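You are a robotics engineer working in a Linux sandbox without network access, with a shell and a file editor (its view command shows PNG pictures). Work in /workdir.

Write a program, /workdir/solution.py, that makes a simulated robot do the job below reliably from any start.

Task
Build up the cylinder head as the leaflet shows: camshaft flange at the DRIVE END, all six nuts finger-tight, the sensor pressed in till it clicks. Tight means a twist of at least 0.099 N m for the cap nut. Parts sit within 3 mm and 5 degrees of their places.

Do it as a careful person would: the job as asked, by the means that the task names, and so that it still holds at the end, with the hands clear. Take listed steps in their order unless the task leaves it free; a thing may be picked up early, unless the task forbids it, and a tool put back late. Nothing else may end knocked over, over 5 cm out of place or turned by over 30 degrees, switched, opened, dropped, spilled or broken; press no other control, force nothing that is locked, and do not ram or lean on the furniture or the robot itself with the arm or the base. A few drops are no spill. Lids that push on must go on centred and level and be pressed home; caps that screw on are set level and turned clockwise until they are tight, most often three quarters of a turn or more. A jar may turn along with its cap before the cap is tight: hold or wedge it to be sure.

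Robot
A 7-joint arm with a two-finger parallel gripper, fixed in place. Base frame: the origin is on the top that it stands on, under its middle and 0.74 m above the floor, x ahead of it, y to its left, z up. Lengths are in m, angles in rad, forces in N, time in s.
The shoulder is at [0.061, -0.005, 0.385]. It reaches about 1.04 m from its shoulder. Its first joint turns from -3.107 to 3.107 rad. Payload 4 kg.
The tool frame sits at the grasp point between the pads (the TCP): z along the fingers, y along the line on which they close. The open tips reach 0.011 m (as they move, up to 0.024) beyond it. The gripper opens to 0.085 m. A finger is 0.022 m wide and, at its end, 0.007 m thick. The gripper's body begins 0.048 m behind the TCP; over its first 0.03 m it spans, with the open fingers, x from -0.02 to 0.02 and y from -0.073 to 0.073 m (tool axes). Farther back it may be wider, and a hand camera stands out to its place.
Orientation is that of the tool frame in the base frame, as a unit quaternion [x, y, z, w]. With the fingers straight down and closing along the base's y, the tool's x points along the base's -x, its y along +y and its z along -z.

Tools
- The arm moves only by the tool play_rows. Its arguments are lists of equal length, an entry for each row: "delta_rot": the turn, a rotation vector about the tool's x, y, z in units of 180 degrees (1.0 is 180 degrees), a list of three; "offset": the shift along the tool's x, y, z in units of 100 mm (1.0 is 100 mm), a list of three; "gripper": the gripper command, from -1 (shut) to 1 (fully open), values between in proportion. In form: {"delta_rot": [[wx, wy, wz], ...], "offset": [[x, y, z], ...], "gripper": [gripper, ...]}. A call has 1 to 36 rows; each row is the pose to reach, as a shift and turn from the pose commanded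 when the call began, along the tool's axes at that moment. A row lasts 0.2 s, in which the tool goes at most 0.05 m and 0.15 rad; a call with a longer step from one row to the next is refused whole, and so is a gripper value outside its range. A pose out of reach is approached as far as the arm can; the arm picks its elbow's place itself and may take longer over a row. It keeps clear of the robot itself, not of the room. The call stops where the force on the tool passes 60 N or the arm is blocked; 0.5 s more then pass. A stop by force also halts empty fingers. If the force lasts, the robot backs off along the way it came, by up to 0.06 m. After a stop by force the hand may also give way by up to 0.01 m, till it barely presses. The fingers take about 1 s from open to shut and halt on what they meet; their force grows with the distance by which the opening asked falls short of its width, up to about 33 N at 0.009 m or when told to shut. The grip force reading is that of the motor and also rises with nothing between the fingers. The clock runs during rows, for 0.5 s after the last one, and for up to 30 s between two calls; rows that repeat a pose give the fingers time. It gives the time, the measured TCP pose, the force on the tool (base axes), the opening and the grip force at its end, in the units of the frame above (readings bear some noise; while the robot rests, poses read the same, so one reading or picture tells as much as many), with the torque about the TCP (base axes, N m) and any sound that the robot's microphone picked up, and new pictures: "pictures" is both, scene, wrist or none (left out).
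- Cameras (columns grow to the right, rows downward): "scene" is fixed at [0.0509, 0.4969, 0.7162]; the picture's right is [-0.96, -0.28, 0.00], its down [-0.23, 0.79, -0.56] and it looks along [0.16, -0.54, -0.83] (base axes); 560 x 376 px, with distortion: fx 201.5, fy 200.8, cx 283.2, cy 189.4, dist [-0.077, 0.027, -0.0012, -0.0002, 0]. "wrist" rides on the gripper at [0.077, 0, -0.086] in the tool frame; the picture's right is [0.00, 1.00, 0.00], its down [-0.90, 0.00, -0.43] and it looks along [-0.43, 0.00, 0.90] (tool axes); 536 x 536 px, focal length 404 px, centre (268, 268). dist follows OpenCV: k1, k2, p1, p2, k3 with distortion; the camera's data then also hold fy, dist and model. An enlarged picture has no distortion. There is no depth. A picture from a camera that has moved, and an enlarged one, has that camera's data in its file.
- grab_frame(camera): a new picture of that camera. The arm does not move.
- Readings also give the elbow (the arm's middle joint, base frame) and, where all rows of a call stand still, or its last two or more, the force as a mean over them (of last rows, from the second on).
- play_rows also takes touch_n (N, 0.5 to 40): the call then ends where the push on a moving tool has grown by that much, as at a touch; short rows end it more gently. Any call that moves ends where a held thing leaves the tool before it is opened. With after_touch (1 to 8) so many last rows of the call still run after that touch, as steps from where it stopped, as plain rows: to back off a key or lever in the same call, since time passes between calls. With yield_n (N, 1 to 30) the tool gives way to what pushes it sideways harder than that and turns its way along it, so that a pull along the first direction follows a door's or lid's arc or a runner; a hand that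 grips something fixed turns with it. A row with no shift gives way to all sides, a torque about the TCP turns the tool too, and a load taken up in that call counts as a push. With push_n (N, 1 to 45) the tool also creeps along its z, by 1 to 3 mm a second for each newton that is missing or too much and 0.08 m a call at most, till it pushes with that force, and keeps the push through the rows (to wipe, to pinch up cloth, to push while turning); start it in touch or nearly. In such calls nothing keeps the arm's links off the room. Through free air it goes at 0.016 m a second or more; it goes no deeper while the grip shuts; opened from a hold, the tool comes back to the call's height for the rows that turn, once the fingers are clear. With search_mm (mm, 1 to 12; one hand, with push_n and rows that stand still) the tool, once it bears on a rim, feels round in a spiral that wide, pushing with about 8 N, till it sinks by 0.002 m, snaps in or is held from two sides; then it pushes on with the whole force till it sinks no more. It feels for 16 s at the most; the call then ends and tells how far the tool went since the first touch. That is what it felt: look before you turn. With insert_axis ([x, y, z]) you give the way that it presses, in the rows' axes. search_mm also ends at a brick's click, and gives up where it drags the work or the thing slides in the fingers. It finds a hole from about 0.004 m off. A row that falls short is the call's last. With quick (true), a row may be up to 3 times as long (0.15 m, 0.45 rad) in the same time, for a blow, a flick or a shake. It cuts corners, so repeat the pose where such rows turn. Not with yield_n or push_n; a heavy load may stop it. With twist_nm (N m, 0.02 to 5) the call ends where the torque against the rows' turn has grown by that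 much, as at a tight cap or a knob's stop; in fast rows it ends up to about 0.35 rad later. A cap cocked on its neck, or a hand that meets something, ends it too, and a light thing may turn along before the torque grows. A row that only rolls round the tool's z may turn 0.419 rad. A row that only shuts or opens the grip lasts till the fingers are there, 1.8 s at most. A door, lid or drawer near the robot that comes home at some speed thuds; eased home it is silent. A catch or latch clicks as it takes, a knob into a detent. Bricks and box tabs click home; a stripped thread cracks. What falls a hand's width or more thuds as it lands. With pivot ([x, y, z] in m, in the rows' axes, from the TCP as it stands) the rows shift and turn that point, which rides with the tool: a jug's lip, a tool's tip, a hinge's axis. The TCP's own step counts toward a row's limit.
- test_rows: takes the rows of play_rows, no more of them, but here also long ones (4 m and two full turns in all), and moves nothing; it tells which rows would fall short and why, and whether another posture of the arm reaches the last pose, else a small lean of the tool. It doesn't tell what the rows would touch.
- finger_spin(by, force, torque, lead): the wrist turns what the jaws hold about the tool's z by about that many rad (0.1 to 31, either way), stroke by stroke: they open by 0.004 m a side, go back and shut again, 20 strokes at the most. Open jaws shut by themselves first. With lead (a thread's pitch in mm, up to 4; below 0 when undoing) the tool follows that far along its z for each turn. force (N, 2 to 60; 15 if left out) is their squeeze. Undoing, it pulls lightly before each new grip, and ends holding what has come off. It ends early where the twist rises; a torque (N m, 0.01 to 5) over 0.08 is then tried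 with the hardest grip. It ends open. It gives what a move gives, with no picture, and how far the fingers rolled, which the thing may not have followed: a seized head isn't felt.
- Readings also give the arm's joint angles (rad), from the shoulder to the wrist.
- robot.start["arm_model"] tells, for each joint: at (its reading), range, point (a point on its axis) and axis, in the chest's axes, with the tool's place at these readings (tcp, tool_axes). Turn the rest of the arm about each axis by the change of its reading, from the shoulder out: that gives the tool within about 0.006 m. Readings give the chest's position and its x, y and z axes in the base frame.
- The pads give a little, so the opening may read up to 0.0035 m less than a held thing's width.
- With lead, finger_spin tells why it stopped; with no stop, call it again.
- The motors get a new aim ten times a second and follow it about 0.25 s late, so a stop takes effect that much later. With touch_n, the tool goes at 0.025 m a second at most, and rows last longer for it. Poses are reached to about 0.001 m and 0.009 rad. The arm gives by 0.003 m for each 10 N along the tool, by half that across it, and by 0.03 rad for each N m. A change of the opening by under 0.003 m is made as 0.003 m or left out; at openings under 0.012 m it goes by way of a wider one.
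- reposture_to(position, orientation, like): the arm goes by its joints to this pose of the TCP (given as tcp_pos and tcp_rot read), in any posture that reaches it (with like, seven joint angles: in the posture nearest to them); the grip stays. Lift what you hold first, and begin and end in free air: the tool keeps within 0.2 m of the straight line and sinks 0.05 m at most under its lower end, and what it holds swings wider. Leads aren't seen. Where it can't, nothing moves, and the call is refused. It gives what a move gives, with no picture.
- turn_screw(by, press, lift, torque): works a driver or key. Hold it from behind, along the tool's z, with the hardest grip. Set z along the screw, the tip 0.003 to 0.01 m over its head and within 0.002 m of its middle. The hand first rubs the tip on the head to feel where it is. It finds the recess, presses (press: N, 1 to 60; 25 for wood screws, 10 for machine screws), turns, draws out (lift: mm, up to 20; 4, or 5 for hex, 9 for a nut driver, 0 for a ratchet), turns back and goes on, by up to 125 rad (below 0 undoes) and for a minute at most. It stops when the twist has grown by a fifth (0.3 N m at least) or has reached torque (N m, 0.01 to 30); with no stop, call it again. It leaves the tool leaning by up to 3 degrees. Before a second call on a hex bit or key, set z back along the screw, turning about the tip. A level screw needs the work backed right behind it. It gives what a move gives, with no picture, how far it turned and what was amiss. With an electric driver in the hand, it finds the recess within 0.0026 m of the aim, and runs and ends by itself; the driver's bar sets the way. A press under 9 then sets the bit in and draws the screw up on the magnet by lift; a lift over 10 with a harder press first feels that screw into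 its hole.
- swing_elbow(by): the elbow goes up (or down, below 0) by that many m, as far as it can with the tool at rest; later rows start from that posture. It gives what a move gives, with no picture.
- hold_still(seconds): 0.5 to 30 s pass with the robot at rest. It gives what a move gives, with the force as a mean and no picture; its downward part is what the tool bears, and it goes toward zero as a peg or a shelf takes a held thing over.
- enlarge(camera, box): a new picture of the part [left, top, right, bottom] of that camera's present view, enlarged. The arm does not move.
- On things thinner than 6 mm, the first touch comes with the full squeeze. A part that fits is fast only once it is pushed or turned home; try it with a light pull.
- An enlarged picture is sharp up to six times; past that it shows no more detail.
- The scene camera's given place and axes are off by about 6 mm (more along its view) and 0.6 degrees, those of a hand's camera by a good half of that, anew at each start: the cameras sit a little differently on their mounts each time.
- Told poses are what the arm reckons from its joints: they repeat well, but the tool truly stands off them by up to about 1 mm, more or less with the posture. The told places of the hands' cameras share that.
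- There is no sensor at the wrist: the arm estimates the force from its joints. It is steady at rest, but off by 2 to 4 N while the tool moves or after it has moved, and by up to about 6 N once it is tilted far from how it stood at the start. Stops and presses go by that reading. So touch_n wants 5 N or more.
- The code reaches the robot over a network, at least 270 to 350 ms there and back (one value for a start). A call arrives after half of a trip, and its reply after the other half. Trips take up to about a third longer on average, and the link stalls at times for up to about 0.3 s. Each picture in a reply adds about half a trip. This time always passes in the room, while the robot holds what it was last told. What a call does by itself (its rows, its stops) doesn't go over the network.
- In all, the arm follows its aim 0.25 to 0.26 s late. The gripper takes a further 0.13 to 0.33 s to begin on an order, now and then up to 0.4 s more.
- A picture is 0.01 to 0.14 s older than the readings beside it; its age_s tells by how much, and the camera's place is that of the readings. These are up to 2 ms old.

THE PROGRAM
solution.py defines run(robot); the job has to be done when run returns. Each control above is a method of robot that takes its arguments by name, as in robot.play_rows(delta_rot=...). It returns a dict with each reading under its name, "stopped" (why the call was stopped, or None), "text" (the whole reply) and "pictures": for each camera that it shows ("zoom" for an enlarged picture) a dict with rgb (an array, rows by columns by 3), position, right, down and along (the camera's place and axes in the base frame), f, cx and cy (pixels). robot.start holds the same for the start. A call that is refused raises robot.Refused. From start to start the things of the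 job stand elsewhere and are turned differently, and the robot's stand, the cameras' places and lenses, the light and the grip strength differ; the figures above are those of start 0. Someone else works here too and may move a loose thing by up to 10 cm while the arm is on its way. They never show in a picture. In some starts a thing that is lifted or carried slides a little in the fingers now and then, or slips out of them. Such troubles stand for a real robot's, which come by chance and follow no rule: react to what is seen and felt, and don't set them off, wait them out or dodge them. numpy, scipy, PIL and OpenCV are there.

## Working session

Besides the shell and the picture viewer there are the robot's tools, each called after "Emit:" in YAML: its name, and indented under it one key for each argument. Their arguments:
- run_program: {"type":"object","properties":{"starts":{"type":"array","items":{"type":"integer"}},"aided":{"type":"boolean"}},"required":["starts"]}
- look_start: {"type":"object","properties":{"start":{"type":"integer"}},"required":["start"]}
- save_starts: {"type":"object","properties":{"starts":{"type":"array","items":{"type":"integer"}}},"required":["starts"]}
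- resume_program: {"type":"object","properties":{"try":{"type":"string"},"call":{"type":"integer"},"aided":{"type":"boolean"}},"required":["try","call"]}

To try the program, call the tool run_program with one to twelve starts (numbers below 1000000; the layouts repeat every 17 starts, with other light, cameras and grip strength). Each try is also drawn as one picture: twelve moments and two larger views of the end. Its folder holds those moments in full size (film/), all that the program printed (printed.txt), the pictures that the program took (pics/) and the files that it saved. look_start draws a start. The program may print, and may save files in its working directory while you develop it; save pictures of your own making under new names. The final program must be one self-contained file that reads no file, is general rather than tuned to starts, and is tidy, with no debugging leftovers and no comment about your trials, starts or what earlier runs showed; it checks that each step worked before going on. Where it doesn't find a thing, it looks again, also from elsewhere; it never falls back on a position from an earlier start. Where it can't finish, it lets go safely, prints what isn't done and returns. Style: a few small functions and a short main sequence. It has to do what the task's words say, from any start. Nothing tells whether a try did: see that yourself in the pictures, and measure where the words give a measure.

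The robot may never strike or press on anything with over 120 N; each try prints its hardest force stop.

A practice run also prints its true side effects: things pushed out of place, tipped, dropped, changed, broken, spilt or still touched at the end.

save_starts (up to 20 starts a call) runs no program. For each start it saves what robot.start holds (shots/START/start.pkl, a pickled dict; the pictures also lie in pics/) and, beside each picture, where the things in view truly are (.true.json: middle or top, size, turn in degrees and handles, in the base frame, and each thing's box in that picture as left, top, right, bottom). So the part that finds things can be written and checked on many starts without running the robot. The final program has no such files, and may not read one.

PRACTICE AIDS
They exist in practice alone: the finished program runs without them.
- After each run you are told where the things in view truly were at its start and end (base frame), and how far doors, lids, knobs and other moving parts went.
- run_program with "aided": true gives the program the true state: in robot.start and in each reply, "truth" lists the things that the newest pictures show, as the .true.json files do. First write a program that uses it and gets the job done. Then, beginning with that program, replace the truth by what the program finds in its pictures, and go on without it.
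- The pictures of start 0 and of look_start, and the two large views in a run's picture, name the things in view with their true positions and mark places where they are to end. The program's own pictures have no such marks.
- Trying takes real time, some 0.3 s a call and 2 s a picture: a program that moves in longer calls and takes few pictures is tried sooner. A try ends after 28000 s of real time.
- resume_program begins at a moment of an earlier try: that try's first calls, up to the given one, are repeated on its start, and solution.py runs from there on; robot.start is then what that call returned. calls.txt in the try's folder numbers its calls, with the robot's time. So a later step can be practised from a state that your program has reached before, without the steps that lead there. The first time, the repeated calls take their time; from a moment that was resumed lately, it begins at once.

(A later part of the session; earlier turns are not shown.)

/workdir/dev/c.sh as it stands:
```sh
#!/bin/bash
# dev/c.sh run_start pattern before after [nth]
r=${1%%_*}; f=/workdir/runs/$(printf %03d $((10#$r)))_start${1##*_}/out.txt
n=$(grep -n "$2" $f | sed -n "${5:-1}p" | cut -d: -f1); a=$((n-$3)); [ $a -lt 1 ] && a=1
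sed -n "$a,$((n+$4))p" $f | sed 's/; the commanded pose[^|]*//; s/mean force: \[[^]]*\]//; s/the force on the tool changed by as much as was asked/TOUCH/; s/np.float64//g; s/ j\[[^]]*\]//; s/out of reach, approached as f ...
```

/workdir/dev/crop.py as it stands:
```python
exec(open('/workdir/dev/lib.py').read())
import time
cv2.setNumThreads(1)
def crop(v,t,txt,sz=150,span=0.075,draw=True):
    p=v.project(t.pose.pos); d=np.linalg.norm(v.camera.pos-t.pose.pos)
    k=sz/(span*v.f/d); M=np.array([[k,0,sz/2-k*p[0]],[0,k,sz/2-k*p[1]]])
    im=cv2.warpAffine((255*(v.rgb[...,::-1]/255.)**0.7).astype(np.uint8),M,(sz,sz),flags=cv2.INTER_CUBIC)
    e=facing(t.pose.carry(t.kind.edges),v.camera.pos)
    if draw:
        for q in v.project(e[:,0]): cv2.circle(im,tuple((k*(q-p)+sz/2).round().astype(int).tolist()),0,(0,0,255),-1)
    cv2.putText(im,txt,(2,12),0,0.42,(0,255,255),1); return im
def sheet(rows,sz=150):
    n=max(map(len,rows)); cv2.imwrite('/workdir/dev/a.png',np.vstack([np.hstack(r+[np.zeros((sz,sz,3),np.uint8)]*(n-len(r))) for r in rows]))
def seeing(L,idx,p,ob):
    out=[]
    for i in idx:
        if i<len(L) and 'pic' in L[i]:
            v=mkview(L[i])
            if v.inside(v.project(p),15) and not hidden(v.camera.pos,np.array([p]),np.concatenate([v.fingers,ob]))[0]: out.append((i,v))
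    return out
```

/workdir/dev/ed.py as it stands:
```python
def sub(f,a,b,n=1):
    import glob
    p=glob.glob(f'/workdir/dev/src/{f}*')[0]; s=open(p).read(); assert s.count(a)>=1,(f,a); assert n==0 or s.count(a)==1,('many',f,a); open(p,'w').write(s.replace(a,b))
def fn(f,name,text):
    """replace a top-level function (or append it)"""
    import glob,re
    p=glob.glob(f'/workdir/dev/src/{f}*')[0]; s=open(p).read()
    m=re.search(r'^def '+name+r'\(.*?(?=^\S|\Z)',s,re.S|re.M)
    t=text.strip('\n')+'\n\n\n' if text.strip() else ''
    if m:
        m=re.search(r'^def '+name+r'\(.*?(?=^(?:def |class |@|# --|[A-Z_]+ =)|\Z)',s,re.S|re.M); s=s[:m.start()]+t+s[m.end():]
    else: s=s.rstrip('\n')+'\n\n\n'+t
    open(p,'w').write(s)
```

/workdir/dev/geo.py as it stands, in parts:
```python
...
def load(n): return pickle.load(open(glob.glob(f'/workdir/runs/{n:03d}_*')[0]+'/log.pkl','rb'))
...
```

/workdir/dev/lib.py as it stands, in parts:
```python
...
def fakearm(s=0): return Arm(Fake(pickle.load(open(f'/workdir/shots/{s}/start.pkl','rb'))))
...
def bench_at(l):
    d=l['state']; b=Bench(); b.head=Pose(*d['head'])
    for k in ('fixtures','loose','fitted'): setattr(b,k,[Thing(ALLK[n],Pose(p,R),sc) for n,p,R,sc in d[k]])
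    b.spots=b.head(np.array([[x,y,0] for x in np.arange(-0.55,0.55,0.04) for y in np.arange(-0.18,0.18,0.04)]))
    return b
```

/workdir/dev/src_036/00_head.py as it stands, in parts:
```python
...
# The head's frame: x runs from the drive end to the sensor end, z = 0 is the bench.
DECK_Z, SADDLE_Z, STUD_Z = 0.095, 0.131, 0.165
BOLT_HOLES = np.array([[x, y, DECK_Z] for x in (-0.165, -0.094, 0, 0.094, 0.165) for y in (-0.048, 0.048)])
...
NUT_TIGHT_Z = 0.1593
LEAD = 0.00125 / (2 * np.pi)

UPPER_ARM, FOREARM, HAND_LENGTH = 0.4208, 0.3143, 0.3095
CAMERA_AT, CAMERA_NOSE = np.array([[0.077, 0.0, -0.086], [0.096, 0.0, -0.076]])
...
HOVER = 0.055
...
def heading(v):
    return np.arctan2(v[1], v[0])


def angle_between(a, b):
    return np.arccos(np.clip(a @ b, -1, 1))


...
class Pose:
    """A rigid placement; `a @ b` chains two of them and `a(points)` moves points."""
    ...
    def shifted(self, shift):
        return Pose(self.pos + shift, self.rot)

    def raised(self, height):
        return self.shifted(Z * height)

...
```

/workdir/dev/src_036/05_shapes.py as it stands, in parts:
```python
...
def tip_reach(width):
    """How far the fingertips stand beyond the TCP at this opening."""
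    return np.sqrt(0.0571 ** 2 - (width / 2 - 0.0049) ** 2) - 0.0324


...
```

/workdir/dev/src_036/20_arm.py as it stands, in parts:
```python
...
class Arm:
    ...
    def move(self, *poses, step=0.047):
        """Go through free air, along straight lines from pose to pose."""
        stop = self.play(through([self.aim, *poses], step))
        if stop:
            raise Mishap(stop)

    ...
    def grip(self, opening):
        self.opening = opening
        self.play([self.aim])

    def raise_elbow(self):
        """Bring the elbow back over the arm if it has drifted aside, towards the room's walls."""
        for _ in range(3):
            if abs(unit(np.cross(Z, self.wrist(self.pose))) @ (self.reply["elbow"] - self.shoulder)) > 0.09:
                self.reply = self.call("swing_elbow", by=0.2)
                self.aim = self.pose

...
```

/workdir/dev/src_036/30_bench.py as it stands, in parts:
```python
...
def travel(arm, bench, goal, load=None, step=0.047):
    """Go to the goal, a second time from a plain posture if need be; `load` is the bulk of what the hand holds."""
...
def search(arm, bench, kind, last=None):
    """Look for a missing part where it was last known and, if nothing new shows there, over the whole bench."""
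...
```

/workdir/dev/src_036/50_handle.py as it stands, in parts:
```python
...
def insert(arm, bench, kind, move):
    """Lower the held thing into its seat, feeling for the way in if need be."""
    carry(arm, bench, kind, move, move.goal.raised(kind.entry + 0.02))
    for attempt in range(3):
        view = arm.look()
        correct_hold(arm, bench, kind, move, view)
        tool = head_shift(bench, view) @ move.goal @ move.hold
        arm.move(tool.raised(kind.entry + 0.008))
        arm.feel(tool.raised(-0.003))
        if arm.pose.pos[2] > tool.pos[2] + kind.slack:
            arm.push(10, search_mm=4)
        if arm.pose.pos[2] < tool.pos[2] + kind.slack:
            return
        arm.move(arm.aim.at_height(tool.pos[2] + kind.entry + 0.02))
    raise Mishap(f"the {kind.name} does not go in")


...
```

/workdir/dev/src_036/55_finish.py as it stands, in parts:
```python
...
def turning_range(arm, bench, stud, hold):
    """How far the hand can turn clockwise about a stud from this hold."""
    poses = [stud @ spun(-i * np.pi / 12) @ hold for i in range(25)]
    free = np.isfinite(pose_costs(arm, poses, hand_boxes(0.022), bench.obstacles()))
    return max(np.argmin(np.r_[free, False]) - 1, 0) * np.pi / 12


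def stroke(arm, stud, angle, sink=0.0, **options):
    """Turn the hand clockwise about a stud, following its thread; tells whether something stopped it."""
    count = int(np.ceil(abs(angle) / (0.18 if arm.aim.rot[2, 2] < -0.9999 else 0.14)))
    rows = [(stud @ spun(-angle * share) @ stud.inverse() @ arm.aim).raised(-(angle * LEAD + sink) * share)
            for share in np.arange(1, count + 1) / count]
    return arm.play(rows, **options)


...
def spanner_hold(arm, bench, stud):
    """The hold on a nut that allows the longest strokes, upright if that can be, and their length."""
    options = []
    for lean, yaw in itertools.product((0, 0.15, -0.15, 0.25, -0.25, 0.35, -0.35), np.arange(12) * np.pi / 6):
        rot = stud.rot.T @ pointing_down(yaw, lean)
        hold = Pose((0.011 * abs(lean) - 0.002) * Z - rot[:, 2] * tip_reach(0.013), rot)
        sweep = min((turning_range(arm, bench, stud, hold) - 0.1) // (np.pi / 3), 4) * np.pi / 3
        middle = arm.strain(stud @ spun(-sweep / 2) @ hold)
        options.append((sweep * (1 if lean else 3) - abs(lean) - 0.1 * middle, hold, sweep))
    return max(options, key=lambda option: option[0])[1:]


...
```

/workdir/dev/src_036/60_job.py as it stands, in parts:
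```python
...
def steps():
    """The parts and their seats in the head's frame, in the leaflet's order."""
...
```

```bash
cd /workdir; cat > dev/nuts.py <<'E'
import re,glob,sys,collections
C=collections.Counter()
for f in sorted(sum([glob.glob(f'runs/{int(n):03d}_*/out.txt') for n in sys.argv[1:]],[])):
    seq=[];L=None;n=0
    for l in open(f):
        if 'run_nut_down' in l:
            w=re.search(r' w([-\d.]+)',l).group(1); L=int(re.search(r' L(\d+)',l).group(1)); H=re.search(r'H(\[.*?\])',l).group(1)
            if 'grip<' in l and float(w)<20: g=w
            if 'twist_nm' in l:
                n+=1
                if 'stopped' in l: seq.append(f"#{n}:{g}>{w}{'T' if 'torque' in l else 'X'}"); stop=True; continue
            elif 'stroke<' in l and ' n1 ' in l and float(w)<20 and seq: seq[-1]+='>'+w
        if l.startswith(' tight'):
            C[round(L/6)*6]+=1
            if L>4 or len(seq)>1: print(f[5:-8],'L',L,H,l.strip(),' '.join(seq[:7]))
            seq=[];n=0
print(C)
E
python3 dev/nuts.py 30 31 36 | cut -c1-200
```

```text
031_start35 L 0 [0.1,-25.6,237.9] tight True #9:12.8>12.8T>13.2 #10:14.8>13.2T>13.6
031_start35 L 0 [-0.2,26.3,237.0] tight True #9:12.8>12.8T>13.2 #10:14.8>13.6T>14.0
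031_start35 L 20 [-183.8,20.9,236.4] tight True #3:14.8>14.8T>14.8 #7:12.8>12.8T>12.8 #18:12.8>12.8T>13.2 #19:13.2>0.0T>0.0 #20:14.0>13.6T>14.0
031_start35 L 0 [188.4,-25.4,236.7] tight True #9:12.8>12.8T>13.2 #11:13.2>13.2T>14.0
031_start35 L 0 [188.0,27.0,237.0] tight True #9:12.8>13.2T>13.2 #10:14.8>13.2T>14.0
031_start38 L 0 [0.2,-26.7,237.1] tight True #3:12.8>12.8T>12.8 #4:12.8>12.8T>12.8 #6:14.8>14.8T>14.8 #11:12.8>13.2T>13.6
031_start38 L 0 [-0.8,25.9,237.7] tight True #1:14.8>14.8T>14.8 #4:12.8>12.8T>12.8 #6:12.8>12.8T>12.8 #9:14.8>14.8T>14.8 #10:12.8>12.8T>12.8 #11:13.2>12.8T>12.8 #13:12.8>13.2T>14.0
031_start38 L 0 [-187.6,-26.2,237.5] tight True #3:14.8>14.8T>14.8 #5:14.8>14.8T>14.8 #10:12.8>13.2T>13.2 #11:14.4>13.2T>14.0
031_start38 L 0 [-188.0,26.4,237.0] tight True #7:12.8>12.8T>12.8 #10:14.8>12.8T>13.2 #11:13.6>13.6T>14.0
031_start38 L 0 [187.8,-25.4,238.1] tight True #9:12.8>13.2T>13.2 #10:14.4>12.8T>13.6
031_start38 L 0 [187.6,26.0,237.6] tight True #7:14.8>14.8T>14.8 #10:12.8>12.8T>13.2 #11:14.0>14.0T>14.4 #12:12.8>13.2T>14.0
031_start39 L 0 [-0.7,-26.1,237.4] tight True #1:12.7>12.7T>12.7 #3:14.7>14.7T>14.7 #7:14.7>14.7T>14.7 #11:12.7>12.7T>12.7 #12:14.5>13.2T>13.2
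031_start39 L 0 [-0.4,26.3,238.0] tight False #6:12.7>12.7T>12.7 #11:14.5>13.5T>14.0 #12:14.5>14.0T>14.5 #13:14.5>14.7T>14.7 #14:14.5>14.7T>14.7
031_start39 L 0 [0.4,26.0,237.6] tight True #1:14.5>14.7T>14.7 #2:14.5>13.5T>14.5 #4:14.5>14.5T>14.7 #5:14.5>13.5T>14.5 #6:14.5>13.2T>14.0
031_start39 L 20 [-181.3,20.0,238.9] tight True #18:12.7>13.2T>0.0 #19:14.0>13.2T>13.2
031_start39 L 0 [187.6,-25.3,237.1] tight True #1:14.5>12.7T>12.7 #4:12.7>12.7T>12.7 #10:12.7>12.7T>13.2
031_start39 L 1 [188.6,26.0,237.8] tight True #8:12.7>12.7T>12.7 #10:14.7>12.7T>13.5
031_start40 L 0 [0.7,-25.6,237.4] tight True #8:12.8>12.8T>12.8 #9:13.1>12.8T>12.8 #11:13.1>13.4T>14.1
031_start40 L 0 [0.5,26.1,237.5] tight True #8:12.8>12.8T>12.8 #9:12.8>14.1T>14.4 #10:14.7>14.7T>14.7 #11:14.7>14.7T>14.7 #12:14.7>13.4T>14.1
031_start40 L 0 [-187.6,-26.2,237.3] tight True #4:12.8>12.8T>12.8 #5:14.4>12.8T>12.8 #10:12.8>12.8T>12.8 #11:12.8>13.1T>13.4
031_start40 L 0 [-187.6,26.8,236.6] tight True #1:14.7>14.7T>14.7 #4:12.8>12.8T>12.8 #11:12.8>13.1T>13.1 #12:14.7>13.1T>14.1
031_start40 L 0 [188.1,-26.0,238.0] tight True #1:14.7>14.7T>14.7 #3:12.8>12.8T>12.8 #6:12.8>12.8T>12.8 #8:14.7>14.7T>14.7 #9:14.4>14.4T>14.4 #12:12.8>13.1T>13.1 #13:14.7>13.1T>14.1
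031_start40 L 0 [188.4,26.7,238.3] tight True #1:14.7>14.7T>14.7 #7:14.7>14.7T>14.7 #11:12.8>13.4T>14.1
031_start42 L 0 [-0.1,-25.6,238.1] tight True #3:12.9>12.9T>12.9 #9:12.9>14.4T>14.7 #10:13.2>13.2T>14.1
031_start42 L 0 [-0.3,26.7,237.4] tight True #9:12.9>13.2T>13.2 #10:14.1>13.2T>14.1
031_start42 L 0 [-187.7,25.9,236.9] tight True #4:14.7>14.7T>14.7 #10:12.9>14.1T>14.4 #11:14.4>14.7T>14.7 #12:14.4>13.2T>14.1
031_start42 L 0 [187.5,25.4,238.8] tight True #9:14.7>13.2T>13.2 #10:13.5>12.9T>13.5
031_start46 L 0 [-0.1,-26.1,236.9] tight True #8:12.8>12.8T>12.8 #10:12.8>12.8T>13.6
031_start46 L 0 [0.0,26.2,237.4] tight True #9:12.8>13.2T>13.2 #10:13.2>13.6T>14.0
031_start46 L 0 [-187.7,-25.4,237.6] tight True #9:12.8>12.8T>13.2 #10:14.9>13.2T>14.0
031_start46 L 1 [-188.0,26.7,236.9] tight True #2:14.9>14.4T>14.4 #10:12.8>13.2T>14.0
031_start46 L 0 [187.5,-25.7,237.9] tight True #9:12.8>13.2T>13.2 #10:14.4>13.2T>14.0
031_start50 L 0 [-0.1,-26.2,237.0] tight True #5:14.3>13.2T>13.2 #10:12.8>12.8T>13.2 #11:14.7>13.2T>14.1
031_start50 L 1 [-0.2,25.0,236.9] tight True #6:12.8>12.8T>12.8 #10:12.8>13.2T>14.1
031_start50 L 0 [-187.8,-25.9,237.3] tight True #9:12.8>13.2T>13.2 #10:13.2>13.2T>14.1
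031_start50 L 0 [-187.5,25.4,236.7] tight True #9:12.8>12.8T>13.2 #10:14.1>13.2T>13.6
031_start50 L 0 [188.4,-25.8,237.6] tight True #7:12.8>12.8T>12.8 #10:14.7>12.8T>13.2 #11:14.7>13.6T>14.1
031_start50 L 0 [188.3,25.8,237.0] tight True #1:14.7>14.7T>14.7 #9:12.8>13.2T>13.6
031_start62 L 0 [-0.4,-26.2,237.2] tight True #2:12.8>12.8T>12.8 #7:12.8>12.8T>12.8 #9:14.9>14.9T>14.9 #10:14.9>13.6T>14.4 #11:14.9>13.6T>14.0
031_start62 L 0 [-0.5,25.7,237.8] tight True #1:13.2>12.8T>12.8 #5:12.8>12.8T>12.8 #8:12.8>12.8T>12.8 #9:14.9>14.9T>14.9 #11:14.9>14.9T>14.9 #12:12.8>13.6T>14.0
031_start62 L 0 [-189.0,-25.4,236.8] tight True #3:12.8>12.8T>12.8 #7:12.8>12.8T>12.8 #9:12.8>12.8T>12.8 #10:13.2>13.2T>13.6
031_start62 L 0 [-188.1,25.7,237.1] tight True #4:12.8>12.8T>12.8 #6:12.8>12.8T>12.8 #7:13.2>13.2T>13.2 #8:14.9>14.9T>14.9 #11:13.2>14.0T>14.4 #13:13.2>13.2T>14.0
031_start62 L 0 [187.4,-25.6,237.2] tight True #2:14.9>14.4T>14.4 #8:12.8>12.8T>12.8 #10:12.8>12.8T>12.8 #11:14.9>12.8T>13.6
031_start62 L 0 [187.6,26.5,237.1] tight True #2:12.8>12.8T>12.8 #9:12.8>12.8T>12.8 #11:12.8>14.9T>14.9 #12:14.9>12.8T>13.6
031_start65 L 0 [-0.0,-25.1,237.0] tight True #2:14.4>13.2T>13.2 #5:14.8>14.8T>14.8 #8:12.7>12.7T>12.7 #11:12.7>13.2T>13.6
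031_start65 L 0 [-0.5,27.0,237.7] tight True #5:14.8>14.8T>14.8 #9:14.8>14.8T>14.4 #10:12.7>12.7T>13.6
031_start65 L 0 [-188.3,-25.1,236.0] tight True #6:12.7>12.7T>12.7 #9:12.7>12.7T>12.7 #10:13.2>13.2T>13.2
031_start65 L 0 [-188.7,26.9,236.8] tight False #4:12.7>12.7T>12.7 #5:14.4>12.7T>12.7 #10:12.7>12.7T>12.7 #11:12.7>14.8T>14.8 #12:13.2>13.2T>14.0 #13:13.2>13.6T>14.0 #14:13.2>13.2T>14.0
031_start65 L 0 [-188.7,26.6,237.1] tight False #1:12.7>13.2T>14.0 #2:13.2>13.2T>14.0 #3:13.2>13.2T>14.0 #4:13.2>13.2T>14.0 #5:13.2>13.2T>14.0 #6:13.2>13.2T>14.0 #7:13.2>14.0T>14.8
031_start65 L 0 [187.2,-25.2,237.6] tight True #5:14.8>14.8T>14.8 #10:12.7>13.2T>13.2
031_start65 L 1 [187.8,27.1,236.8] tight True #3:12.7>12.7T>12.7 #9:12.7>12.7T>13.2
031_start66 L 0 [0.3,-26.3,236.5] tight True #2:14.8>14.8T>14.8 #9:12.8>12.8T>13.2 #11:14.8>13.2T>14.0
031_start66 L 0 [0.1,25.3,237.8] tight True #9:12.8>12.8T>13.2 #10:14.0>13.6T>14.0
031_start66 L 0 [-189.0,-26.6,236.8] tight True #9:12.8>12.8T>13.2 #10:13.6>13.6T>14.4 #12:13.2>13.2T>13.2 #13:13.6>13.2T>14.0
031_start66 L 0 [-188.4,25.2,237.1] tight True #8:14.8>14.8T>14.8 #9:13.2>12.8T>13.2 #10:13.6>13.2T>13.2 #11:14.0>13.6T>14.4 #12:14.0>14.0T>14.4 #13:14.0>13.2T>14.0
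031_start66 L 0 [188.0,-26.4,238.1] tight True #8:12.8>12.8T>12.8 #9:14.8>14.8T>14.8 #10:14.8>14.4T>14.4 #11:14.8>13.2T>13.2 #12:13.2>12.8T>13.6
031_start67 L 0 [-0.5,-24.9,236.2] tight True #2:14.8>14.8T>14.8 #4:12.8>12.8T>12.8 #5:13.3>13.3T>12.8 #7:14.8>14.8T>14.8 #9:12.8>12.8T>12.8 #11:14.8>13.3T>13.3
031_start67 L 0 [0.5,27.4,237.0] tight True #3:14.8>14.8T>14.8 #5:12.8>12.8T>12.8 #7:14.5>12.8T>12.8 #8:14.5>14.5T>14.5 #11:12.8>13.3T>13.3
031_start67 L 0 [-188.0,-25.3,236.3] tight True #8:12.8>12.8T>12.8 #9:14.8>14.8T>14.8 #10:13.3>12.8T>13.3
031_start67 L 0 [-187.7,26.4,237.7] tight True #2:12.8>12.8T>12.8 #3:14.8>14.8T>14.8 #4:12.8>12.8T>12.8 #10:12.8>12.8T>12.8 #11:13.3>13.3T>13.6
031_start67 L 0 [187.4,-25.2,236.6] tight True #2:14.8>14.8T>14.8 #9:12.8>12.8T>12.8 #10:14.5>14.5T>14.5 #11:14.8>14.8T>14.8 #12:12.8>13.6T>13.9
031_start67 L 0 [187.7,26.3,236.5] tight True #3:14.8>14.8T>14.8 #4:14.5>13.3T>13.3 #7:12.8>12.8T>12.8 #9:14.8>14.8T>14.8 #11:12.8>12.8T>12.8 #12:12.8>12.8T>13.6
036_start100 L 0 [-0.0,26.2,236.5] tight True #7:12.8>12.8T>12.8 #10:12.8>13.1T>13.4
036_start100 L 0 [-188.8,-26.0,235.8] tight True #5:12.8>12.8T>12.8 #9:12.8>13.1T>14.1
036_start100 L 0 [-187.3,27.1,236.4] tight True #3:14.7>14.7T>14.7 #8:12.8>12.8T>12.8 #10:14.7>14.7T>14.7 #11:12.8>13.1T>14.1
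036_start100 L 0 [188.0,-26.0,237.5] tight True #9:12.8>13.1T>13.1 #10:12.8>13.1T>14.1
036_start100 L 0 [188.2,26.3,237.5] tight True #9:12.8>13.4T>14.4 #10:14.4>13.1T>14.1
036_start104 L 20 [-175.6,23.3,243.9] tight False #19:12.7>12.7T>0.0 #20:14.8>14.0T>14.4 #21:14.8>0.0X>0.0 #22:14.8>0.0X>0.0 #23:14.8>0.0X>0.0 #24:14.8>0.0X>0.0 #25:14.8>0.0X>0.0
036_start104 L 20 [-175.6,23.8,243.7] tight False #1:14.8>0.0X>0.0 #2:14.8>0.0X>0.0 #3:14.8>0.0X>0.0 #4:14.8>0.0X>0.0 #5:14.8>0.0X>0.0 #6:14.8>0.0X>0.0 #7:14.8>0.0X>0.0
036_start104 L 20 [-175.2,21.5,242.9] tight False #1:14.8>0.0X>0.0 #2:14.8>0.0X>0.0 #3:14.8>0.0X>0.0 #4:14.8>0.0X>0.0 #5:14.8>0.0X>0.0 #6:14.8>0.0X>0.0 #7:14.8>0.0X>0.0
036_start69 L 0 [-0.7,-25.7,236.3] tight True #4:12.8>12.8T>12.8 #5:14.8>14.8T>14.8 #7:12.8>12.8T>12.8 #8:12.8>12.8T>12.8 #9:14.4>14.4T>14.4 #11:13.2>13.6T>14.0
036_start69 L 0 [0.1,26.8,236.1] tight False #9:12.8>12.8T>13.2 #10:13.6>14.0T>14.4 #11:13.6>14.8T>14.8 #12:13.6>13.6T>14.4
036_start69 L 0 [-188.1,-27.1,236.7] tight True #3:12.8>12.8T>12.8 #6:14.4>13.2T>13.2 #10:13.2>13.2T>13.6
036_start69 L 20 [-183.3,20.0,237.2] tight True #2:14.8>14.8T>14.8 #6:14.8>14.8T>14.8 #7:12.8>12.8T>12.8 #8:12.8>12.8T>12.8 #9:13.2>12.8T>12.8 #11:12.8>12.8T>12.8 #12:12.8>12.8T>12.8
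036_start69 L 0 [187.8,-25.7,236.2] tight True #5:12.8>12.8T>12.8 #9:12.8>12.8T>12.8 #10:13.2>13.6T>14.0
036_start69 L 0 [188.0,26.0,237.3] tight True #1:14.8>14.8T>14.8 #10:12.8>12.8T>13.6
036_start71 L 0 [-0.4,-26.4,236.6] tight True #2:14.8>14.8T>14.8 #6:14.8>14.8T>14.8 #7:12.8>12.8T>12.8 #11:12.8>12.8T>12.8 #12:14.8>13.2T>14.0
036_start71 L 0 [-0.1,26.7,237.7] tight True #1:13.2>13.2T>13.2 #2:13.2>12.8T>12.8 #4:12.8>12.8T>12.8 #7:12.8>12.8T>12.8 #13:14.0>13.6T>14.0
036_start71 L 1 [-189.2,-26.3,236.3] tight True #3:12.8>12.8T>12.8 #9:12.8>13.2T>14.0
036_start71 L 0 [-187.6,26.2,237.1] tight True #4:12.8>12.8T>12.8 #6:14.8>14.8T>14.8 #8:13.2>12.8T>12.8 #12:13.2>13.2T>13.2 #13:14.0>13.6T>14.0
036_start71 L 1 [187.3,-26.2,236.5] tight True #7:12.8>12.8T>12.8 #8:12.8>12.8T>12.8 #10:12.8>13.2T>14.0
036_start71 L 0 [188.5,26.7,238.2] tight False #4:14.8>12.8T>12.8 #5:14.8>12.8T>12.8 #7:13.2>12.8T>12.8 #8:14.4>12.8T>12.8 #10:14.8>14.8T>14.8 #13:12.8>12.8T>13.2 #14:14.8>13.6T>14.4
036_start72 L 0 [0.2,-24.8,237.0] tight True #5:12.7>12.7T>12.7 #9:12.7>13.2T>13.2
036_start72 L 0 [-187.9,-25.7,237.3] tight True #9:14.8>13.2T>13.2 #10:14.8>13.6T>14.4 #11:14.8>13.2T>13.6
036_start72 L 0 [188.2,-26.1,237.8] tight True #6:12.7>12.7T>12.7 #10:12.7>13.2T>13.2
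036_start72 L 0 [187.1,25.9,237.6] tight True #9:14.8>12.7T>13.2 #10:13.6>14.0T>14.4 #12:13.2>13.6T>14.0
036_start73 L 0 [0.7,-25.4,237.9] tight False #9:12.7>13.1T>14.1 #10:14.8>13.1T>14.1 #11:14.8>13.1T>14.1 #12:14.8>13.7T>14.4 #13:14.8>14.1T>14.4 #14:14.8>13.1T>14.1
036_start73 L 0 [-188.4,-26.0,236.7] tight True #1:12.7>12.7T>12.7 #6:12.7>12.7T>12.7 #7:14.4>13.1T>12.7 #9:12.7>12.7T>12.7 #12:13.1>13.1T>13.1
036_start73 L 20 [-189.8,16.2,239.9] tight True #4:12.7>12.7T>12.7 #12:12.7>12.7T>12.7 #19:14.8>12.7T>13.1
036_start73 L 0 [187.7,-25.5,237.9] tight True #2:12.7>12.7T>12.7 #9:12.7>13.7T>14.1 #10:12.7>13.1T>14.1 #11:13.1>13.1T>14.1 #12:13.1>13.1T>14.1 #13:13.1>13.1T>13.7
036_start73 L 0 [187.7,26.2,237.8] tight False #7:12.7>12.7T>12.7 #9:12.7>13.7T>14.1 #10:14.1>13.7T>14.1 #11:14.4>13.1T>14.1 #12:14.4>14.8T>14.8 #13:14.4>13.1T>14.1 #14:14.4>13.1T>14.1
036_start74 L 0 [-188.3,-25.9,237.9] tight True #1:14.7>14.7T>14.7 #10:12.9>13.3T>13.3 #11:14.7>13.3T>13.6
036_start74 L 0 [-187.7,25.7,237.3] tight True #9:12.9>13.3T>13.3 #10:14.7>13.3T>14.0
036_start74 L 0 [187.9,-26.5,236.6] tight True #9:12.9>12.9T>13.3 #10:14.7>13.3T>14.0
036_start74 L 1 [187.2,24.9,236.3] tight True #3:14.7>12.9T>12.9 #9:12.9>13.3T>13.6
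036_start75 L 0 [-0.7,-24.6,238.3] tight False #9:12.7>14.0T>14.5 #10:13.2>13.2T>14.0 #11:13.2>13.2T>14.0 #12:13.2>13.2T>14.0 #13:13.2>13.5T>14.0 #14:13.2>13.2T>14.0
036_start75 L 0 [-0.2,26.5,237.2] tight False #9:12.7>13.5T>14.0 #10:14.7>13.2T>14.0 #11:14.7>13.5T>14.0 #12:14.7>13.5T>14.5 #13:14.5>13.5T>14.5 #14:14.5>13.2T>14.0
036_start75 L 0 [0.0,26.6,237.3] tight True #2:14.5>13.5T>14.5 #3:14.5>14.7T>14.7 #4:14.5>13.5T>14.0
036_start75 L 0 [-188.1,-25.8,235.8] tight True #5:12.7>12.7T>12.7 #10:13.2>13.2T>13.2
036_start75 L 0 [187.7,-25.7,237.0] tight True #9:12.7>13.5T>14.5 #10:14.7>13.2T>14.0 #11:14.7>12.7T>13.5
036_start76 L 0 [-0.4,-27.4,236.8] tight True #3:12.8>12.8T>12.8 #9:12.8>13.6T>14.0
036_start76 L 0 [-1.0,26.5,237.2] tight True #9:12.8>13.2T>13.2 #10:14.0>13.2T>14.0
036_start76 L 0 [188.0,27.2,236.3] tight True #4:12.8>12.8T>12.8 #9:12.8>12.8T>13.2 #10:14.8>13.2T>13.6
036_start77 L 0 [-0.7,-25.1,237.8] tight True #2:14.8>14.8T>14.8 #9:12.7>12.7T>12.7 #10:13.1>12.7T>13.1
036_start77 L 0 [0.2,26.6,237.4] tight False #9:12.7>13.7T>14.4 #11:14.8>13.7T>14.1 #12:14.8>14.8T>14.8 #14:14.8>13.7T>14.1
036_start77 L 0 [188.1,-26.3,237.7] tight False #8:12.7>12.7T>12.7 #11:12.7>13.1T>14.1 #12:13.1>13.7T>14.4 #13:13.1>13.7T>14.1 #14:13.1>13.1T>14.1
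036_start77 L 0 [187.5,26.0,237.5] tight False #10:14.8>14.1T>14.4 #11:14.8>14.1T>14.4 #12:14.8>13.7T>14.1 #13:14.8>14.8T>14.8
036_start77 L 0 [187.7,25.9,237.2] tight True #2:14.4>13.7T>14.4 #4:14.4>13.1T>14.1
036_start78 L 0 [-0.0,-26.3,236.8] tight True #3:12.8>12.8T>12.8 #9:12.8>12.8T>13.1 #10:13.1>13.1T>14.0
036_start78 L 0 [-0.8,26.7,236.4] tight True #2:14.8>14.8T>14.8 #10:12.8>13.7T>14.0
036_start78 L 0 [-187.6,26.6,236.1] tight True #7:12.8>12.8T>12.8 #9:14.8>12.8T>13.1 #10:14.8>14.8T>14.8 #11:14.8>13.1T>14.0
036_start78 L 0 [187.7,-25.9,236.7] tight True #3:14.8>14.8T>14.8 #9:12.8>13.1T>13.1 #10:14.8>13.1T>14.0
036_start78 L 0 [188.8,26.3,236.7] tight True #9:12.8>13.1T>13.1 #10:14.8>13.1T>14.0
036_start84 L 0 [0.0,-26.5,236.5] tight True #9:12.9>13.6T>14.3 #10:12.9>13.3T>13.9
036_start84 L 1 [-0.2,25.4,236.9] tight True #4:12.9>12.9T>12.9 #9:12.9>13.3T>13.6
036_start84 L 0 [-188.1,-26.0,236.9] tight True #9:12.9>13.3T>13.3 #11:15.0>13.9T>14.3 #12:15.0>13.3T>13.9
036_start84 L 0 [-187.9,25.4,237.2] tight True #9:12.9>13.3T>13.3 #10:13.9>13.3T>13.9
036_start84 L 0 [189.1,25.7,237.4] tight True #4:12.9>12.9T>12.9 #9:12.9>13.3T>13.3 #10:15.0>13.6T>14.3 #12:14.3>13.6T>13.9
Counter({0: 143, 18: 7})
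```

```bash
cd /workdir; export OMP_NUM_THREADS=1 OPENBLAS_NUM_THREADS=1; cat > dev/nuts.py <<'E'
import re,glob,sys,collections
C=collections.Counter(); first=collections.Counter()
for f in sorted(sum([glob.glob(f'runs/{int(n):03d}_*/out.txt') for n in sys.argv[1:]],[])):
    n=0; tot=0; at=None; one=None; fresh=True; h=None
    for l in open(f):
        if 'seated nut' in l: h=float(l.split()[-1]); fresh=h>2
        if 'run_nut_down' in l:
            w=float(re.search(r' w([-\d.]+)',l).group(1)); L=int(re.search(r' L(\d+)',l).group(1))
            if 'grip<' in l and w<20: g=w
            if 'twist_nm' in l: n+=1; w1=w
            elif 'stroke<' in l and ' n1 ' in l and w<20:
                d=max(w-min(g,w1),0) if w>10 else 0.25*(g>10); tot+=d
                if d>0.1 and one is None: one=n
                if tot>0.55 and at is None: at=n
        if l.startswith(' tight'):
            if fresh: C[L>4,at]+=1; first[L>4,one]+=1
            if fresh and (at or 99)<8: print(f,at,h)
            n=0;tot=0;at=one=None
print(sorted(C.items(),key=str)); print(sorted(first.items(),key=str))
E
python3 dev/nuts.py 30 31 36; python3 - <<'E'
exec(open('dev/ed.py').read())
sub('55','''        hold = Pose((0.011 * abs(lean) - 0.002) * Z - rot[:, 2] * tip_reach(0.013), rot)
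''','''        hold = Pose((0.001 * abs(lean) - 0.002) * Z - rot @ [-0.012 * lean, 0, tip_reach(0.013)], rot)
''')
fn('55','run_nut_down','''
def tighten(arm, stud, sweep):
    """Grip a nut, turn it by one stroke and let go; gives how far it forced the pads apart by not coming along."""
    arm.grip(0)
    gripped, spread = arm.width, 0.0
    if stroke(arm, stud, sweep, 0.0006, twist_nm=0.25) and gripped > 0.01:
        narrowest = min(gripped, arm.width)
        stroke(arm, stud, 0.12)
        thrown_off = arm.width < 0.01
        spread = 0.4 * TIGHT_SPREAD if thrown_off else max(arm.width - narrowest, 0)
    arm.grip(0.022)
    return spread


def run_nut_down(arm, bench, stud):
    """Screw a nut down stroke by stroke; tells whether it got tight."""
    hold, sweep = spanner_hold(arm, bench, stud)
    start, spread = stud @ hold, 0.0
    arm.opening = 0.022
    travel(arm, bench, start.raised(0.03))
    for _ in range(int(60 / max(sweep, 1))):
        arm.move(start)
        spread += tighten(arm, stud, sweep)
        if spread > TIGHT_SPREAD:
            break
        stroke(arm, stud, 0.3 - (heading(start.rot[:, 1]) - heading(arm.aim.rot[:, 1]) + 0.3) % (2 * np.pi) - 0.001)
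    arm.move(arm.aim.raised(HOVER))
    return spread > TIGHT_SPREAD
''')
sub('00','''LEAD = 0.00125 / (2 * np.pi)
''','''LEAD = 0.00125 / (2 * np.pi)
TIGHT_SPREAD = 0.00055  # a nut takes about 0.25 N m to force the squeezing pads apart
''')
sub('00','DECK_Z, SADDLE_Z, STUD_Z = 0.095, 0.131, 0.165','DECK_Z, SADDLE_Z = 0.095, 0.131')
sub('50','for attempt in range(3):','for _ in range(3):')
E
cat > dev/t.py <<'E'
exec(open('dev/crop.py').read())
for s in (104,69,73,71):
    L=load(36,s); l=[l for l in L if 'pic' in l and len(l['state']['fitted'])==15][0]; b=bench_at(l); arm=fakearm(s%17)
    for d in (0,-0.004,0.004):
        stud=(b.head@list(steps())[15][1]).shifted(d*X); hold,sw=spanner_hold(arm,b,stud); t=stud@hold
        c=t([[sx*0.011,0,tip_reach(0.013)] for sx in (-1,1)])-stud.pos
        print(s,np.round(stud.pos,3),round(np.degrees(sw)),round(np.degrees(turning_range(arm,b,stud,hold))),round(np.degrees(angle_between(t.rot[:,2],-Z))),np.round(c[:,2]*1000,1))
E
python3 dev/t.py
```

```text
104 [0.248 0.022 0.159] 60 90 14 [ 1.7 -3.7]
104 [0.244 0.022 0.159] 60 75 14 [ 1.7 -3.7]
104 [0.252 0.022 0.159] 120 135 20 [ 3.6 -4. ]
69 [0.249 0.023 0.159] 60 90 14 [ 1.7 -3.7]
69 [0.245 0.023 0.159] 60 75 14 [ 1.7 -3.7]
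69 [0.253 0.023 0.159] 120 135 20 [ 3.6 -4. ]
73 [0.249 0.022 0.159] 60 90 14 [ 1.7 -3.7]
73 [0.245 0.022 0.159] 60 75 14 [ 1.7 -3.7]
73 [0.253 0.022 0.159] 120 135 20 [ 3.6 -4. ]
71 [ 0.299 -0.028  0.159] 240 285 0 [-2. -2.]
71 [ 0.295 -0.028  0.159] 240 285 0 [-2. -2.]
71 [ 0.303 -0.028  0.159] 240 285 0 [-2. -2.]Traceback (most recent call last):
  File "/workdir/dev/nuts.py", line 6, in <module>
    if 'seated nut' in l: h=float(l.split()[-1]); fresh=h>2
                            ~~~~~^^^^^^^^^^^^^^^
ValueError: could not convert string to float: '66.5]'
```

```bash
cd /workdir; export OMP_NUM_THREADS=1 OPENBLAS_NUM_THREADS=1; sed -i "s/h=float(l.split()\[-1\]); fresh=h>2/h=l.split()[-1]; fresh=prev!='tight'; prev=''/; s/n=0;tot=0;at=one=None/n=0;tot=0;at=one=None;prev='tight'/; s/fresh=True; h=None/fresh=True; h=None; prev=''/" dev/nuts.py; python3 dev/nuts.py 31 36;  python3 - <<'E'
exec(open('dev/ed.py').read())
sub('55','(0, 0.15, -0.15, 0.25, -0.25, 0.35, -0.35)','(0, 0.15, -0.15, 0.28, -0.28, 0.4, -0.4)')
E
python3 dev/t.py
```

```text
[((False, 10), 38), ((False, 11), 24), ((False, 12), 7), ((False, 13), 2), ((False, 14), 1), ((False, 9), 34), ((False, None), 25), ((True, 19), 1), ((True, 20), 1), ((True, 27), 1), ((True, None), 2)]
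[((False, 10), 28), ((False, 11), 17), ((False, 12), 6), ((False, 13), 4), ((False, 9), 71), ((False, None), 5), ((True, 18), 2), ((True, 19), 2), ((True, 24), 1)]
104 [0.248 0.022 0.159] 120 135 23 [ 4.6 -4. ]
104 [0.244 0.022 0.159] 120 135 23 [ 4.6 -4. ]
104 [0.252 0.022 0.159] 120 135 23 [ 4.6 -4. ]
69 [0.249 0.023 0.159] 120 135 23 [ 4.6 -4. ]
69 [0.245 0.023 0.159] 120 135 23 [ 4.6 -4. ]
69 [0.253 0.023 0.159] 120 135 23 [ 4.6 -4. ]
73 [0.249 0.022 0.159] 120 135 23 [ 4.6 -4. ]
73 [0.245 0.022 0.159] 120 135 23 [ 4.6 -4. ]
73 [0.253 0.022 0.159] 120 135 23 [ 4.6 -4. ]
71 [ 0.299 -0.028  0.159] 240 285 0 [-2. -2.]
71 [ 0.295 -0.028  0.159] 240 285 0 [-2. -2.]
71 [ 0.303 -0.028  0.159] 240 285 0 [-2. -2.]
```

```bash
cd /workdir; W=150 dev/c.sh 36_69 'did not come' 14 0 1 | sed 's/ e[-0-9]* j\[[^]]*\]//; s/mean force.*//'; W=150 dev/c.sh 36_69 'did not come' 14 0 2 | sed 's/ e[-0-9]* j\[[^]]*\]//; s/mean force.*//'; grep "plan sensor" runs/036_start69/out.txt; W=150 dev/c.sh 36_73 'met some' 8 0 | sed 's/ e[-0-9]* j\[[^]]*\]//; s/mean force.*//'; for s in 100 71 76 77; do grep -B6 "did not come" runs/036_start$s/out.txt | grep "grip<grasp" | cut -c1-90;  grep -A40 "did not come" runs/036_start$s/out.txt | grep -m1 plan; done
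```

```text
 plan sensor q1 [-251,66,13] ax[83,52,-21] s0.76 c33 w19 True False
  [791] travel<approach  n31 t1829 H[-259.4,65.5,83.4] L54 F[-4,1,0] w35.6 e-19 
  [792] raise_elbow<travel swing_elbow [-1.1,1.1,-0.4,2.0,0.1,0.9,3.0] t1831 H[-259.5,65.6,83.8] L54 F[-3,-1,-2] w35.6 e-11 OOR: row 1
  [793] raise_elbow<travel swing_elbow [-1.1,1.1,-0.4,2.0,0.1,0.9,3.0] t1832 H[-259.5,65.6,83.7] L54 F[-3,-1,-2] w35.6 e-11 OOR: row 1
  [794] raise_elbow<travel swing_elbow [-1.1,1.1,-0.4,2.0,0.1,0.9,3.0] t1833 H[-259.5,65.6,83.8] L54 F[-3,-1,-2] w35.6 e-11 OOR: row 1
  [795] pic 87 approach
 locate sensor q1 [-251,66,14] ax[83,51,-21] s0.83 d[0,0,0,8,-3,-7]
 find sensor:  q1 [-251,66,14] ax[84,51,-20] s0.83
  [796] move<grasp  n1 t1840 H[-261.1,68.9,68.1] L54 F[-3,0,1] w35.6 e-12 
  [797] feel<grasp touch_n=8 n3 t1842 H[-260.8,68.0,42.9] L54 F[-4,0,1] w35.6 e-14 
  [798] feel<grasp touch_n=8 n2 t1844 H[-258.8,65.3,29.0] L54 F[-4,0,0] w35.6 e-15 
  [799] grip<grasp  n1 t1845 H[-258.7,65.4,29.1] L54 F[-4,0,0] w22.8 e-15 
  [800] grip<let_go  n1 t1846 H[-258.7,65.5,29.0] L54 F[-4,0,0] w35.2 e-15 
  [801] move<let_go  n2 t1848 H[-259.2,65.9,83.8] L54 F[-3,0,-2] w35.2 e-18 
the sensor did not come up with the fingers; trying again
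  [818] pic 93 view_spot
 locate sensor q1 [-251,67,13] ax[83,52,-21] s0.81 d[-1,1,0,-27,-16,11]
 find sensor:  q1 [-251,67,13] ax[83,52,-20] s0.82
 plan sensor q1 [-251,67,13] ax[83,52,-20] s0.88 c35 w38 False False
  [819] travel<approach  n7 t1889 H[-256.9,67.1,86.0] L39 F[-3,1,0] w54.0 e2 
  [820] pic 94 approach
 locate sensor q1 [-251,66,13] ax[84,51,-19] s0.75 d[1,0,1,2,9,-20]
 find sensor:  q1 [-251,66,13] ax[84,51,-19] s0.75
  [821] move<grasp  n1 t1897 H[-258.0,67.1,72.1] L39 F[-3,0,-1] w54.0 e2 
  [822] feel<grasp touch_n=8 n3 t1898 H[-257.6,66.6,47.0] L39 F[-4,0,0] w54.0 e1 
  [823] feel<grasp touch_n=8 n2 t1900 H[-258.0,66.2,32.2] L39 F[-3,1,-1] w54.0 e0 
  [824] grip<grasp  n1 t1902 H[-257.9,66.2,33.4] L39 F[-4,0,0] w22.8 e0 
  [825] grip<let_go  n1 t1903 H[-257.9,66.3,32.6] L39 F[-3,1,-3] w54.4 e0 
  [826] move<let_go  n2 t1904 H[-257.3,66.9,88.0] L39 F[-2,1,-3] w54.4 e2 
the sensor did not come up with the fingers; trying again
 plan sensor q1 [-251,66,13] ax[83,52,-21] s0.76 c33 w19 True False
 plan sensor q1 [-251,67,13] ax[83,52,-20] s0.88 c35 w38 False False
 plan sensor q1 [-252,80,11] ax[99,13,-8] s0.83 c20 w19 True False
 plan sensor q1 [-365,-172,14] ax[-10,99,-8] s0.00 c45 w19 True False
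 plan sensor q0 [-383,-169,26] ax[0,0,100] s0.00 c5 w19 True True
 plan tappet q1 [-386,-170,19] ax[86,51,0] s0.00 c33 w31 True False
  [65] travel<approach  n13 t162 H[-376.7,-174.1,88.8] L41 F[1,0,-1] w47.1 e7 
  [66] pic 23 approach
 locate tappet q1 [-386,-170,19] ax[86,51,0] s0.49 d[0,0,0,1602,-2701,0]
 find tappet:  q1 [-386,-170,19] ax[86,51,0] s0.49
  [67] move<grasp  n1 t168 H[-373.5,-179.7,69.9] L41 F[2,0,0] w47.1 e8 
  [68] feel<grasp touch_n=8 n3 t170 H[-374.0,-180.0,45.1] L41 F[-1,0,0] w47.1 e8 
  [69] feel<grasp touch_n=8 n2 t172 H[-376.0,-176.9,38.0] L41 F[-1,0,1] w47.1 e9 stopped in row 2: TOUCH
the fingers met something above the tappet; trying again
  [49] grip<grasp  n1 t126 H[-486.2,-9.6,41.7] L0 F[0,1,1] w0.0 e0 j[-0.1,0.2,0.9] mean fo
 plan tappet q0 [-514,48,13] ax[1,-8,100] s0.63 c2 w31 True True
  [41] grip<grasp  n1 t108 H[-351.1,-92.8,43.6] L0 F[-2,-1,2] w0.0 e-1 j[0.1,0.3,-0.6] mea
 plan tappet q2 [-398,-119,17] ax[0,0,-100] s0.63 c16 w31 True False
  [37] grip<grasp  n1 t104 H[-528.6,54.5,41.8] L0 F[1,0,-2] w0.0 e2 j[-0.8,0.1,0.6] mean f
 plan tappet q0 [-580,112,13] ax[0,0,100] s0.64 c1 w31 True True
  [465] grip<grasp  n1 t1126 H[361.7,25.9,32.9] L0 F[-2,1,0] w0.0 e0 j[-0.1,1.0,0.3] mean 
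 plan nut q0 [283,20,9] ax[0,0,100] s0.59 c2 w13 True True
```

```bash
cd /workdir; for f in dev/src/*.py; do awk -v f=$(basename $f | cut -c1-2) 'length>120{print f": "$0}' $f; done
```

```text
05:             edges += line(grid[j, i], around[j, i], [(below, face)] if hollow else [(face, face), (-face, below)], spacing)
05:             edges += line(grid[j, i], up[j, i], [(face, face if len(corners) < 8 else -beside), (-face, beside)], spacing / 2)
05:         points = [(x, y, z) for x0, x1, y0, y1 in areas for x in np.arange(x0 + 0.5, x1) for y in np.arange(y0 + 0.5, y1)]
05: BRASS = np.concatenate([band(6.5, (-3, 0, 3)), *[marks(np.c_[5.5 * polygon(6), [6 * up] * 6], up * Z) for up in (1, -1)]])
05:     return patches(17, (0.6 * LIGHT, [(-22, -8, -6, 6)]), (GREEN, [(-16, -10, -6, 6)]), (-0.7 * LIGHT, [(-6, 22, -10, 10)]),
05:                  ((-20, 20), (-38, 38), (-75, -48)), ((-38, 38), (-20, 20), (-170, -75)), ((-32, 32), (-36, 36), (-170, -75)),
05:     "tappet", lathe([(0, -13), (14.5, -13), (15.5, -12), (15.5, -2.5), (15.5, 1.5), (15.5, 12), (14.5, 13), (12, 13), (0, 13)]),
05:     grips=grips_along(Y, 72) + grips_along(X, 20, cost=1) + grips_along(Z, 22, (0, 20, 0)) + grips_along(Z, 22, (0, -20, 0))
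15:     slopes = np.stack([((view.project(points + 1e-4 * axis) - pixels) * normals).sum(axis=1) for axis in (X, Y, Z)], 1) / 1e-4
15: def fit(thing, views, obstacles, doubt, frame=np.eye(3), start=np.zeros(6), reaches=(1.5, 1, 0.7, 0.5, 0.35, 0.25, 0.25)):
15:         return mean_over(thing.pose.carry(marks), views, np.concatenate([obstacles, thing.pose.carry(behind)]), tone, shifts)
15:     return [Thing(kind, corner @ Pose([x * pixel, y * pixel, -height]) @ spun(yaws[y, x]) @ kind.resting(quarters), best[y, x])
15:     return clearances([thing.pose], thing.kind.solid, obstacles).min(initial=0) < (-0.01 if thing.kind is SENSOR else -0.006)
15:     if best.kind is NUT and not mean_over(best.pose.carry(BRASS), views, obstacles, YELLOW)[0] > BRASS_TONES[best.quarters]:
15:     starts = [Pose(places[i], turns[i].as_matrix() @ turn(Y * k * np.pi / 2)) for i in range(0, 90, 15) for k in range(4)]
15:     return likeliest([cap] + [one for one in fits if one.pose(CAP.edges[:, 0])[:, 2].min() > -0.003 and not overlaps(one, obstacles)])
15:         fits = [best_fit(Thing(kind, thing.pose.nudged(np.r_[0, 0, 0, Z * yaw])), views, obstacles, spread) for yaw in yaws]
15:     scores = [fit(Thing(ends, one.pose), views, obstacles, ROUGH_DOUBT / 10, reaches=(0.7, 0.5)).score for one in fits[-2:]]
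15:         free = (guess for guess in guesses(kind, quarters, views, area, obstacles, 40) if rough or not overlaps(guess, obstacles))
15:             thing = right_way_round(guess, views, obstacles) if kind is CAMSHAFT else locate(guess, views, obstacles, 0.006 * rough)
20:         margins = np.array([(span - 0.25) / 0.06, (0.725 - span) / 0.03, (1.95 - np.arccos(np.clip(hand[2, 2], -1, 1))) / 0.2,
20:         """A pose as bearing, radius and height of the TCP, tilt (two numbers) and roll; roll 0 has the camera outward."""
20:         """Poses from here to `end`, round the robot or over evenly spaced points, and never through the wrist's stop."""
30: SURVEY_SPOTS = ((-0.3, 0.17), (-0.5, 0.05), (-0.33, -0.13), (-0.1, -0.17), (0.13, -0.17), (0.4, -0.1), (0.42, 0.13), (0.1, 0.16))
30:         room = clearances([bench.head @ Pose(point) for point in points], SMALL_PART, bench.obstacles()).min(axis=(1, 2))
30:     return through([arm.aim, *[pose.at_height(max(needed[max(i - 1, 0):i + 2])) for i, pose in enumerate(path)], goal], step)
30:     eyes, patch = np.array([pose(CAMERA_AT) for pose in poses]), spot + np.pad(0.012 * polygon(6), ((0, 0), (0, 1))) + 0.005 * Z
30:     costs = pose_costs(arm, poses, hand_boxes(0.085), bench.obstacles()) + 4 * (CAMERA_PITCH - leans) + 0.5 * np.abs(rolls - roll_now)
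30:     bench.fixtures += guesses(LEAFLET, 0, views, bench.area(bench.head([0, 0.285, 0]), 0.6, 0.165), bench.obstacles(), 1)
30:     field, corner = mosaic(views, bench.area(bench.head([0, -0.04, 0]), 0.52, 0.13, 0), 0, bench.obstacles(), edge_field)
30:             if sum(len(visible_edges(view, thing.pose.carry(kind.edges), bench.screens(kind))) > 20 for view in views) < 2:
30:     views = [view for spot in near + [0.08 * along, -0.08 * along, 0.06 * away] for view in view_spot(arm, bench, spot, distance)]
30:         found += strays(bench, kind, [view for spot in spots for view in view_spot(arm, bench, spot, 0.42)], bench.whole())
40:         usable = [goal for goal in goals if goal.rot[2] @ move.hold.rot[:, 2] < -0.45 and abs(goal.rot[2] @ move.hold.rot[:, 1]) < 0.55]
40:     """The best move of a thing into its seat or, if it is tipped, a quarter turn nearer upright; None if it is too awkward."""
50:         seen = likeliest(fit(Thing(kind, tool @ move.hold.inverse()), [view], bench.obstacles(), HELD_DOUBT, tool.rot, start)
```

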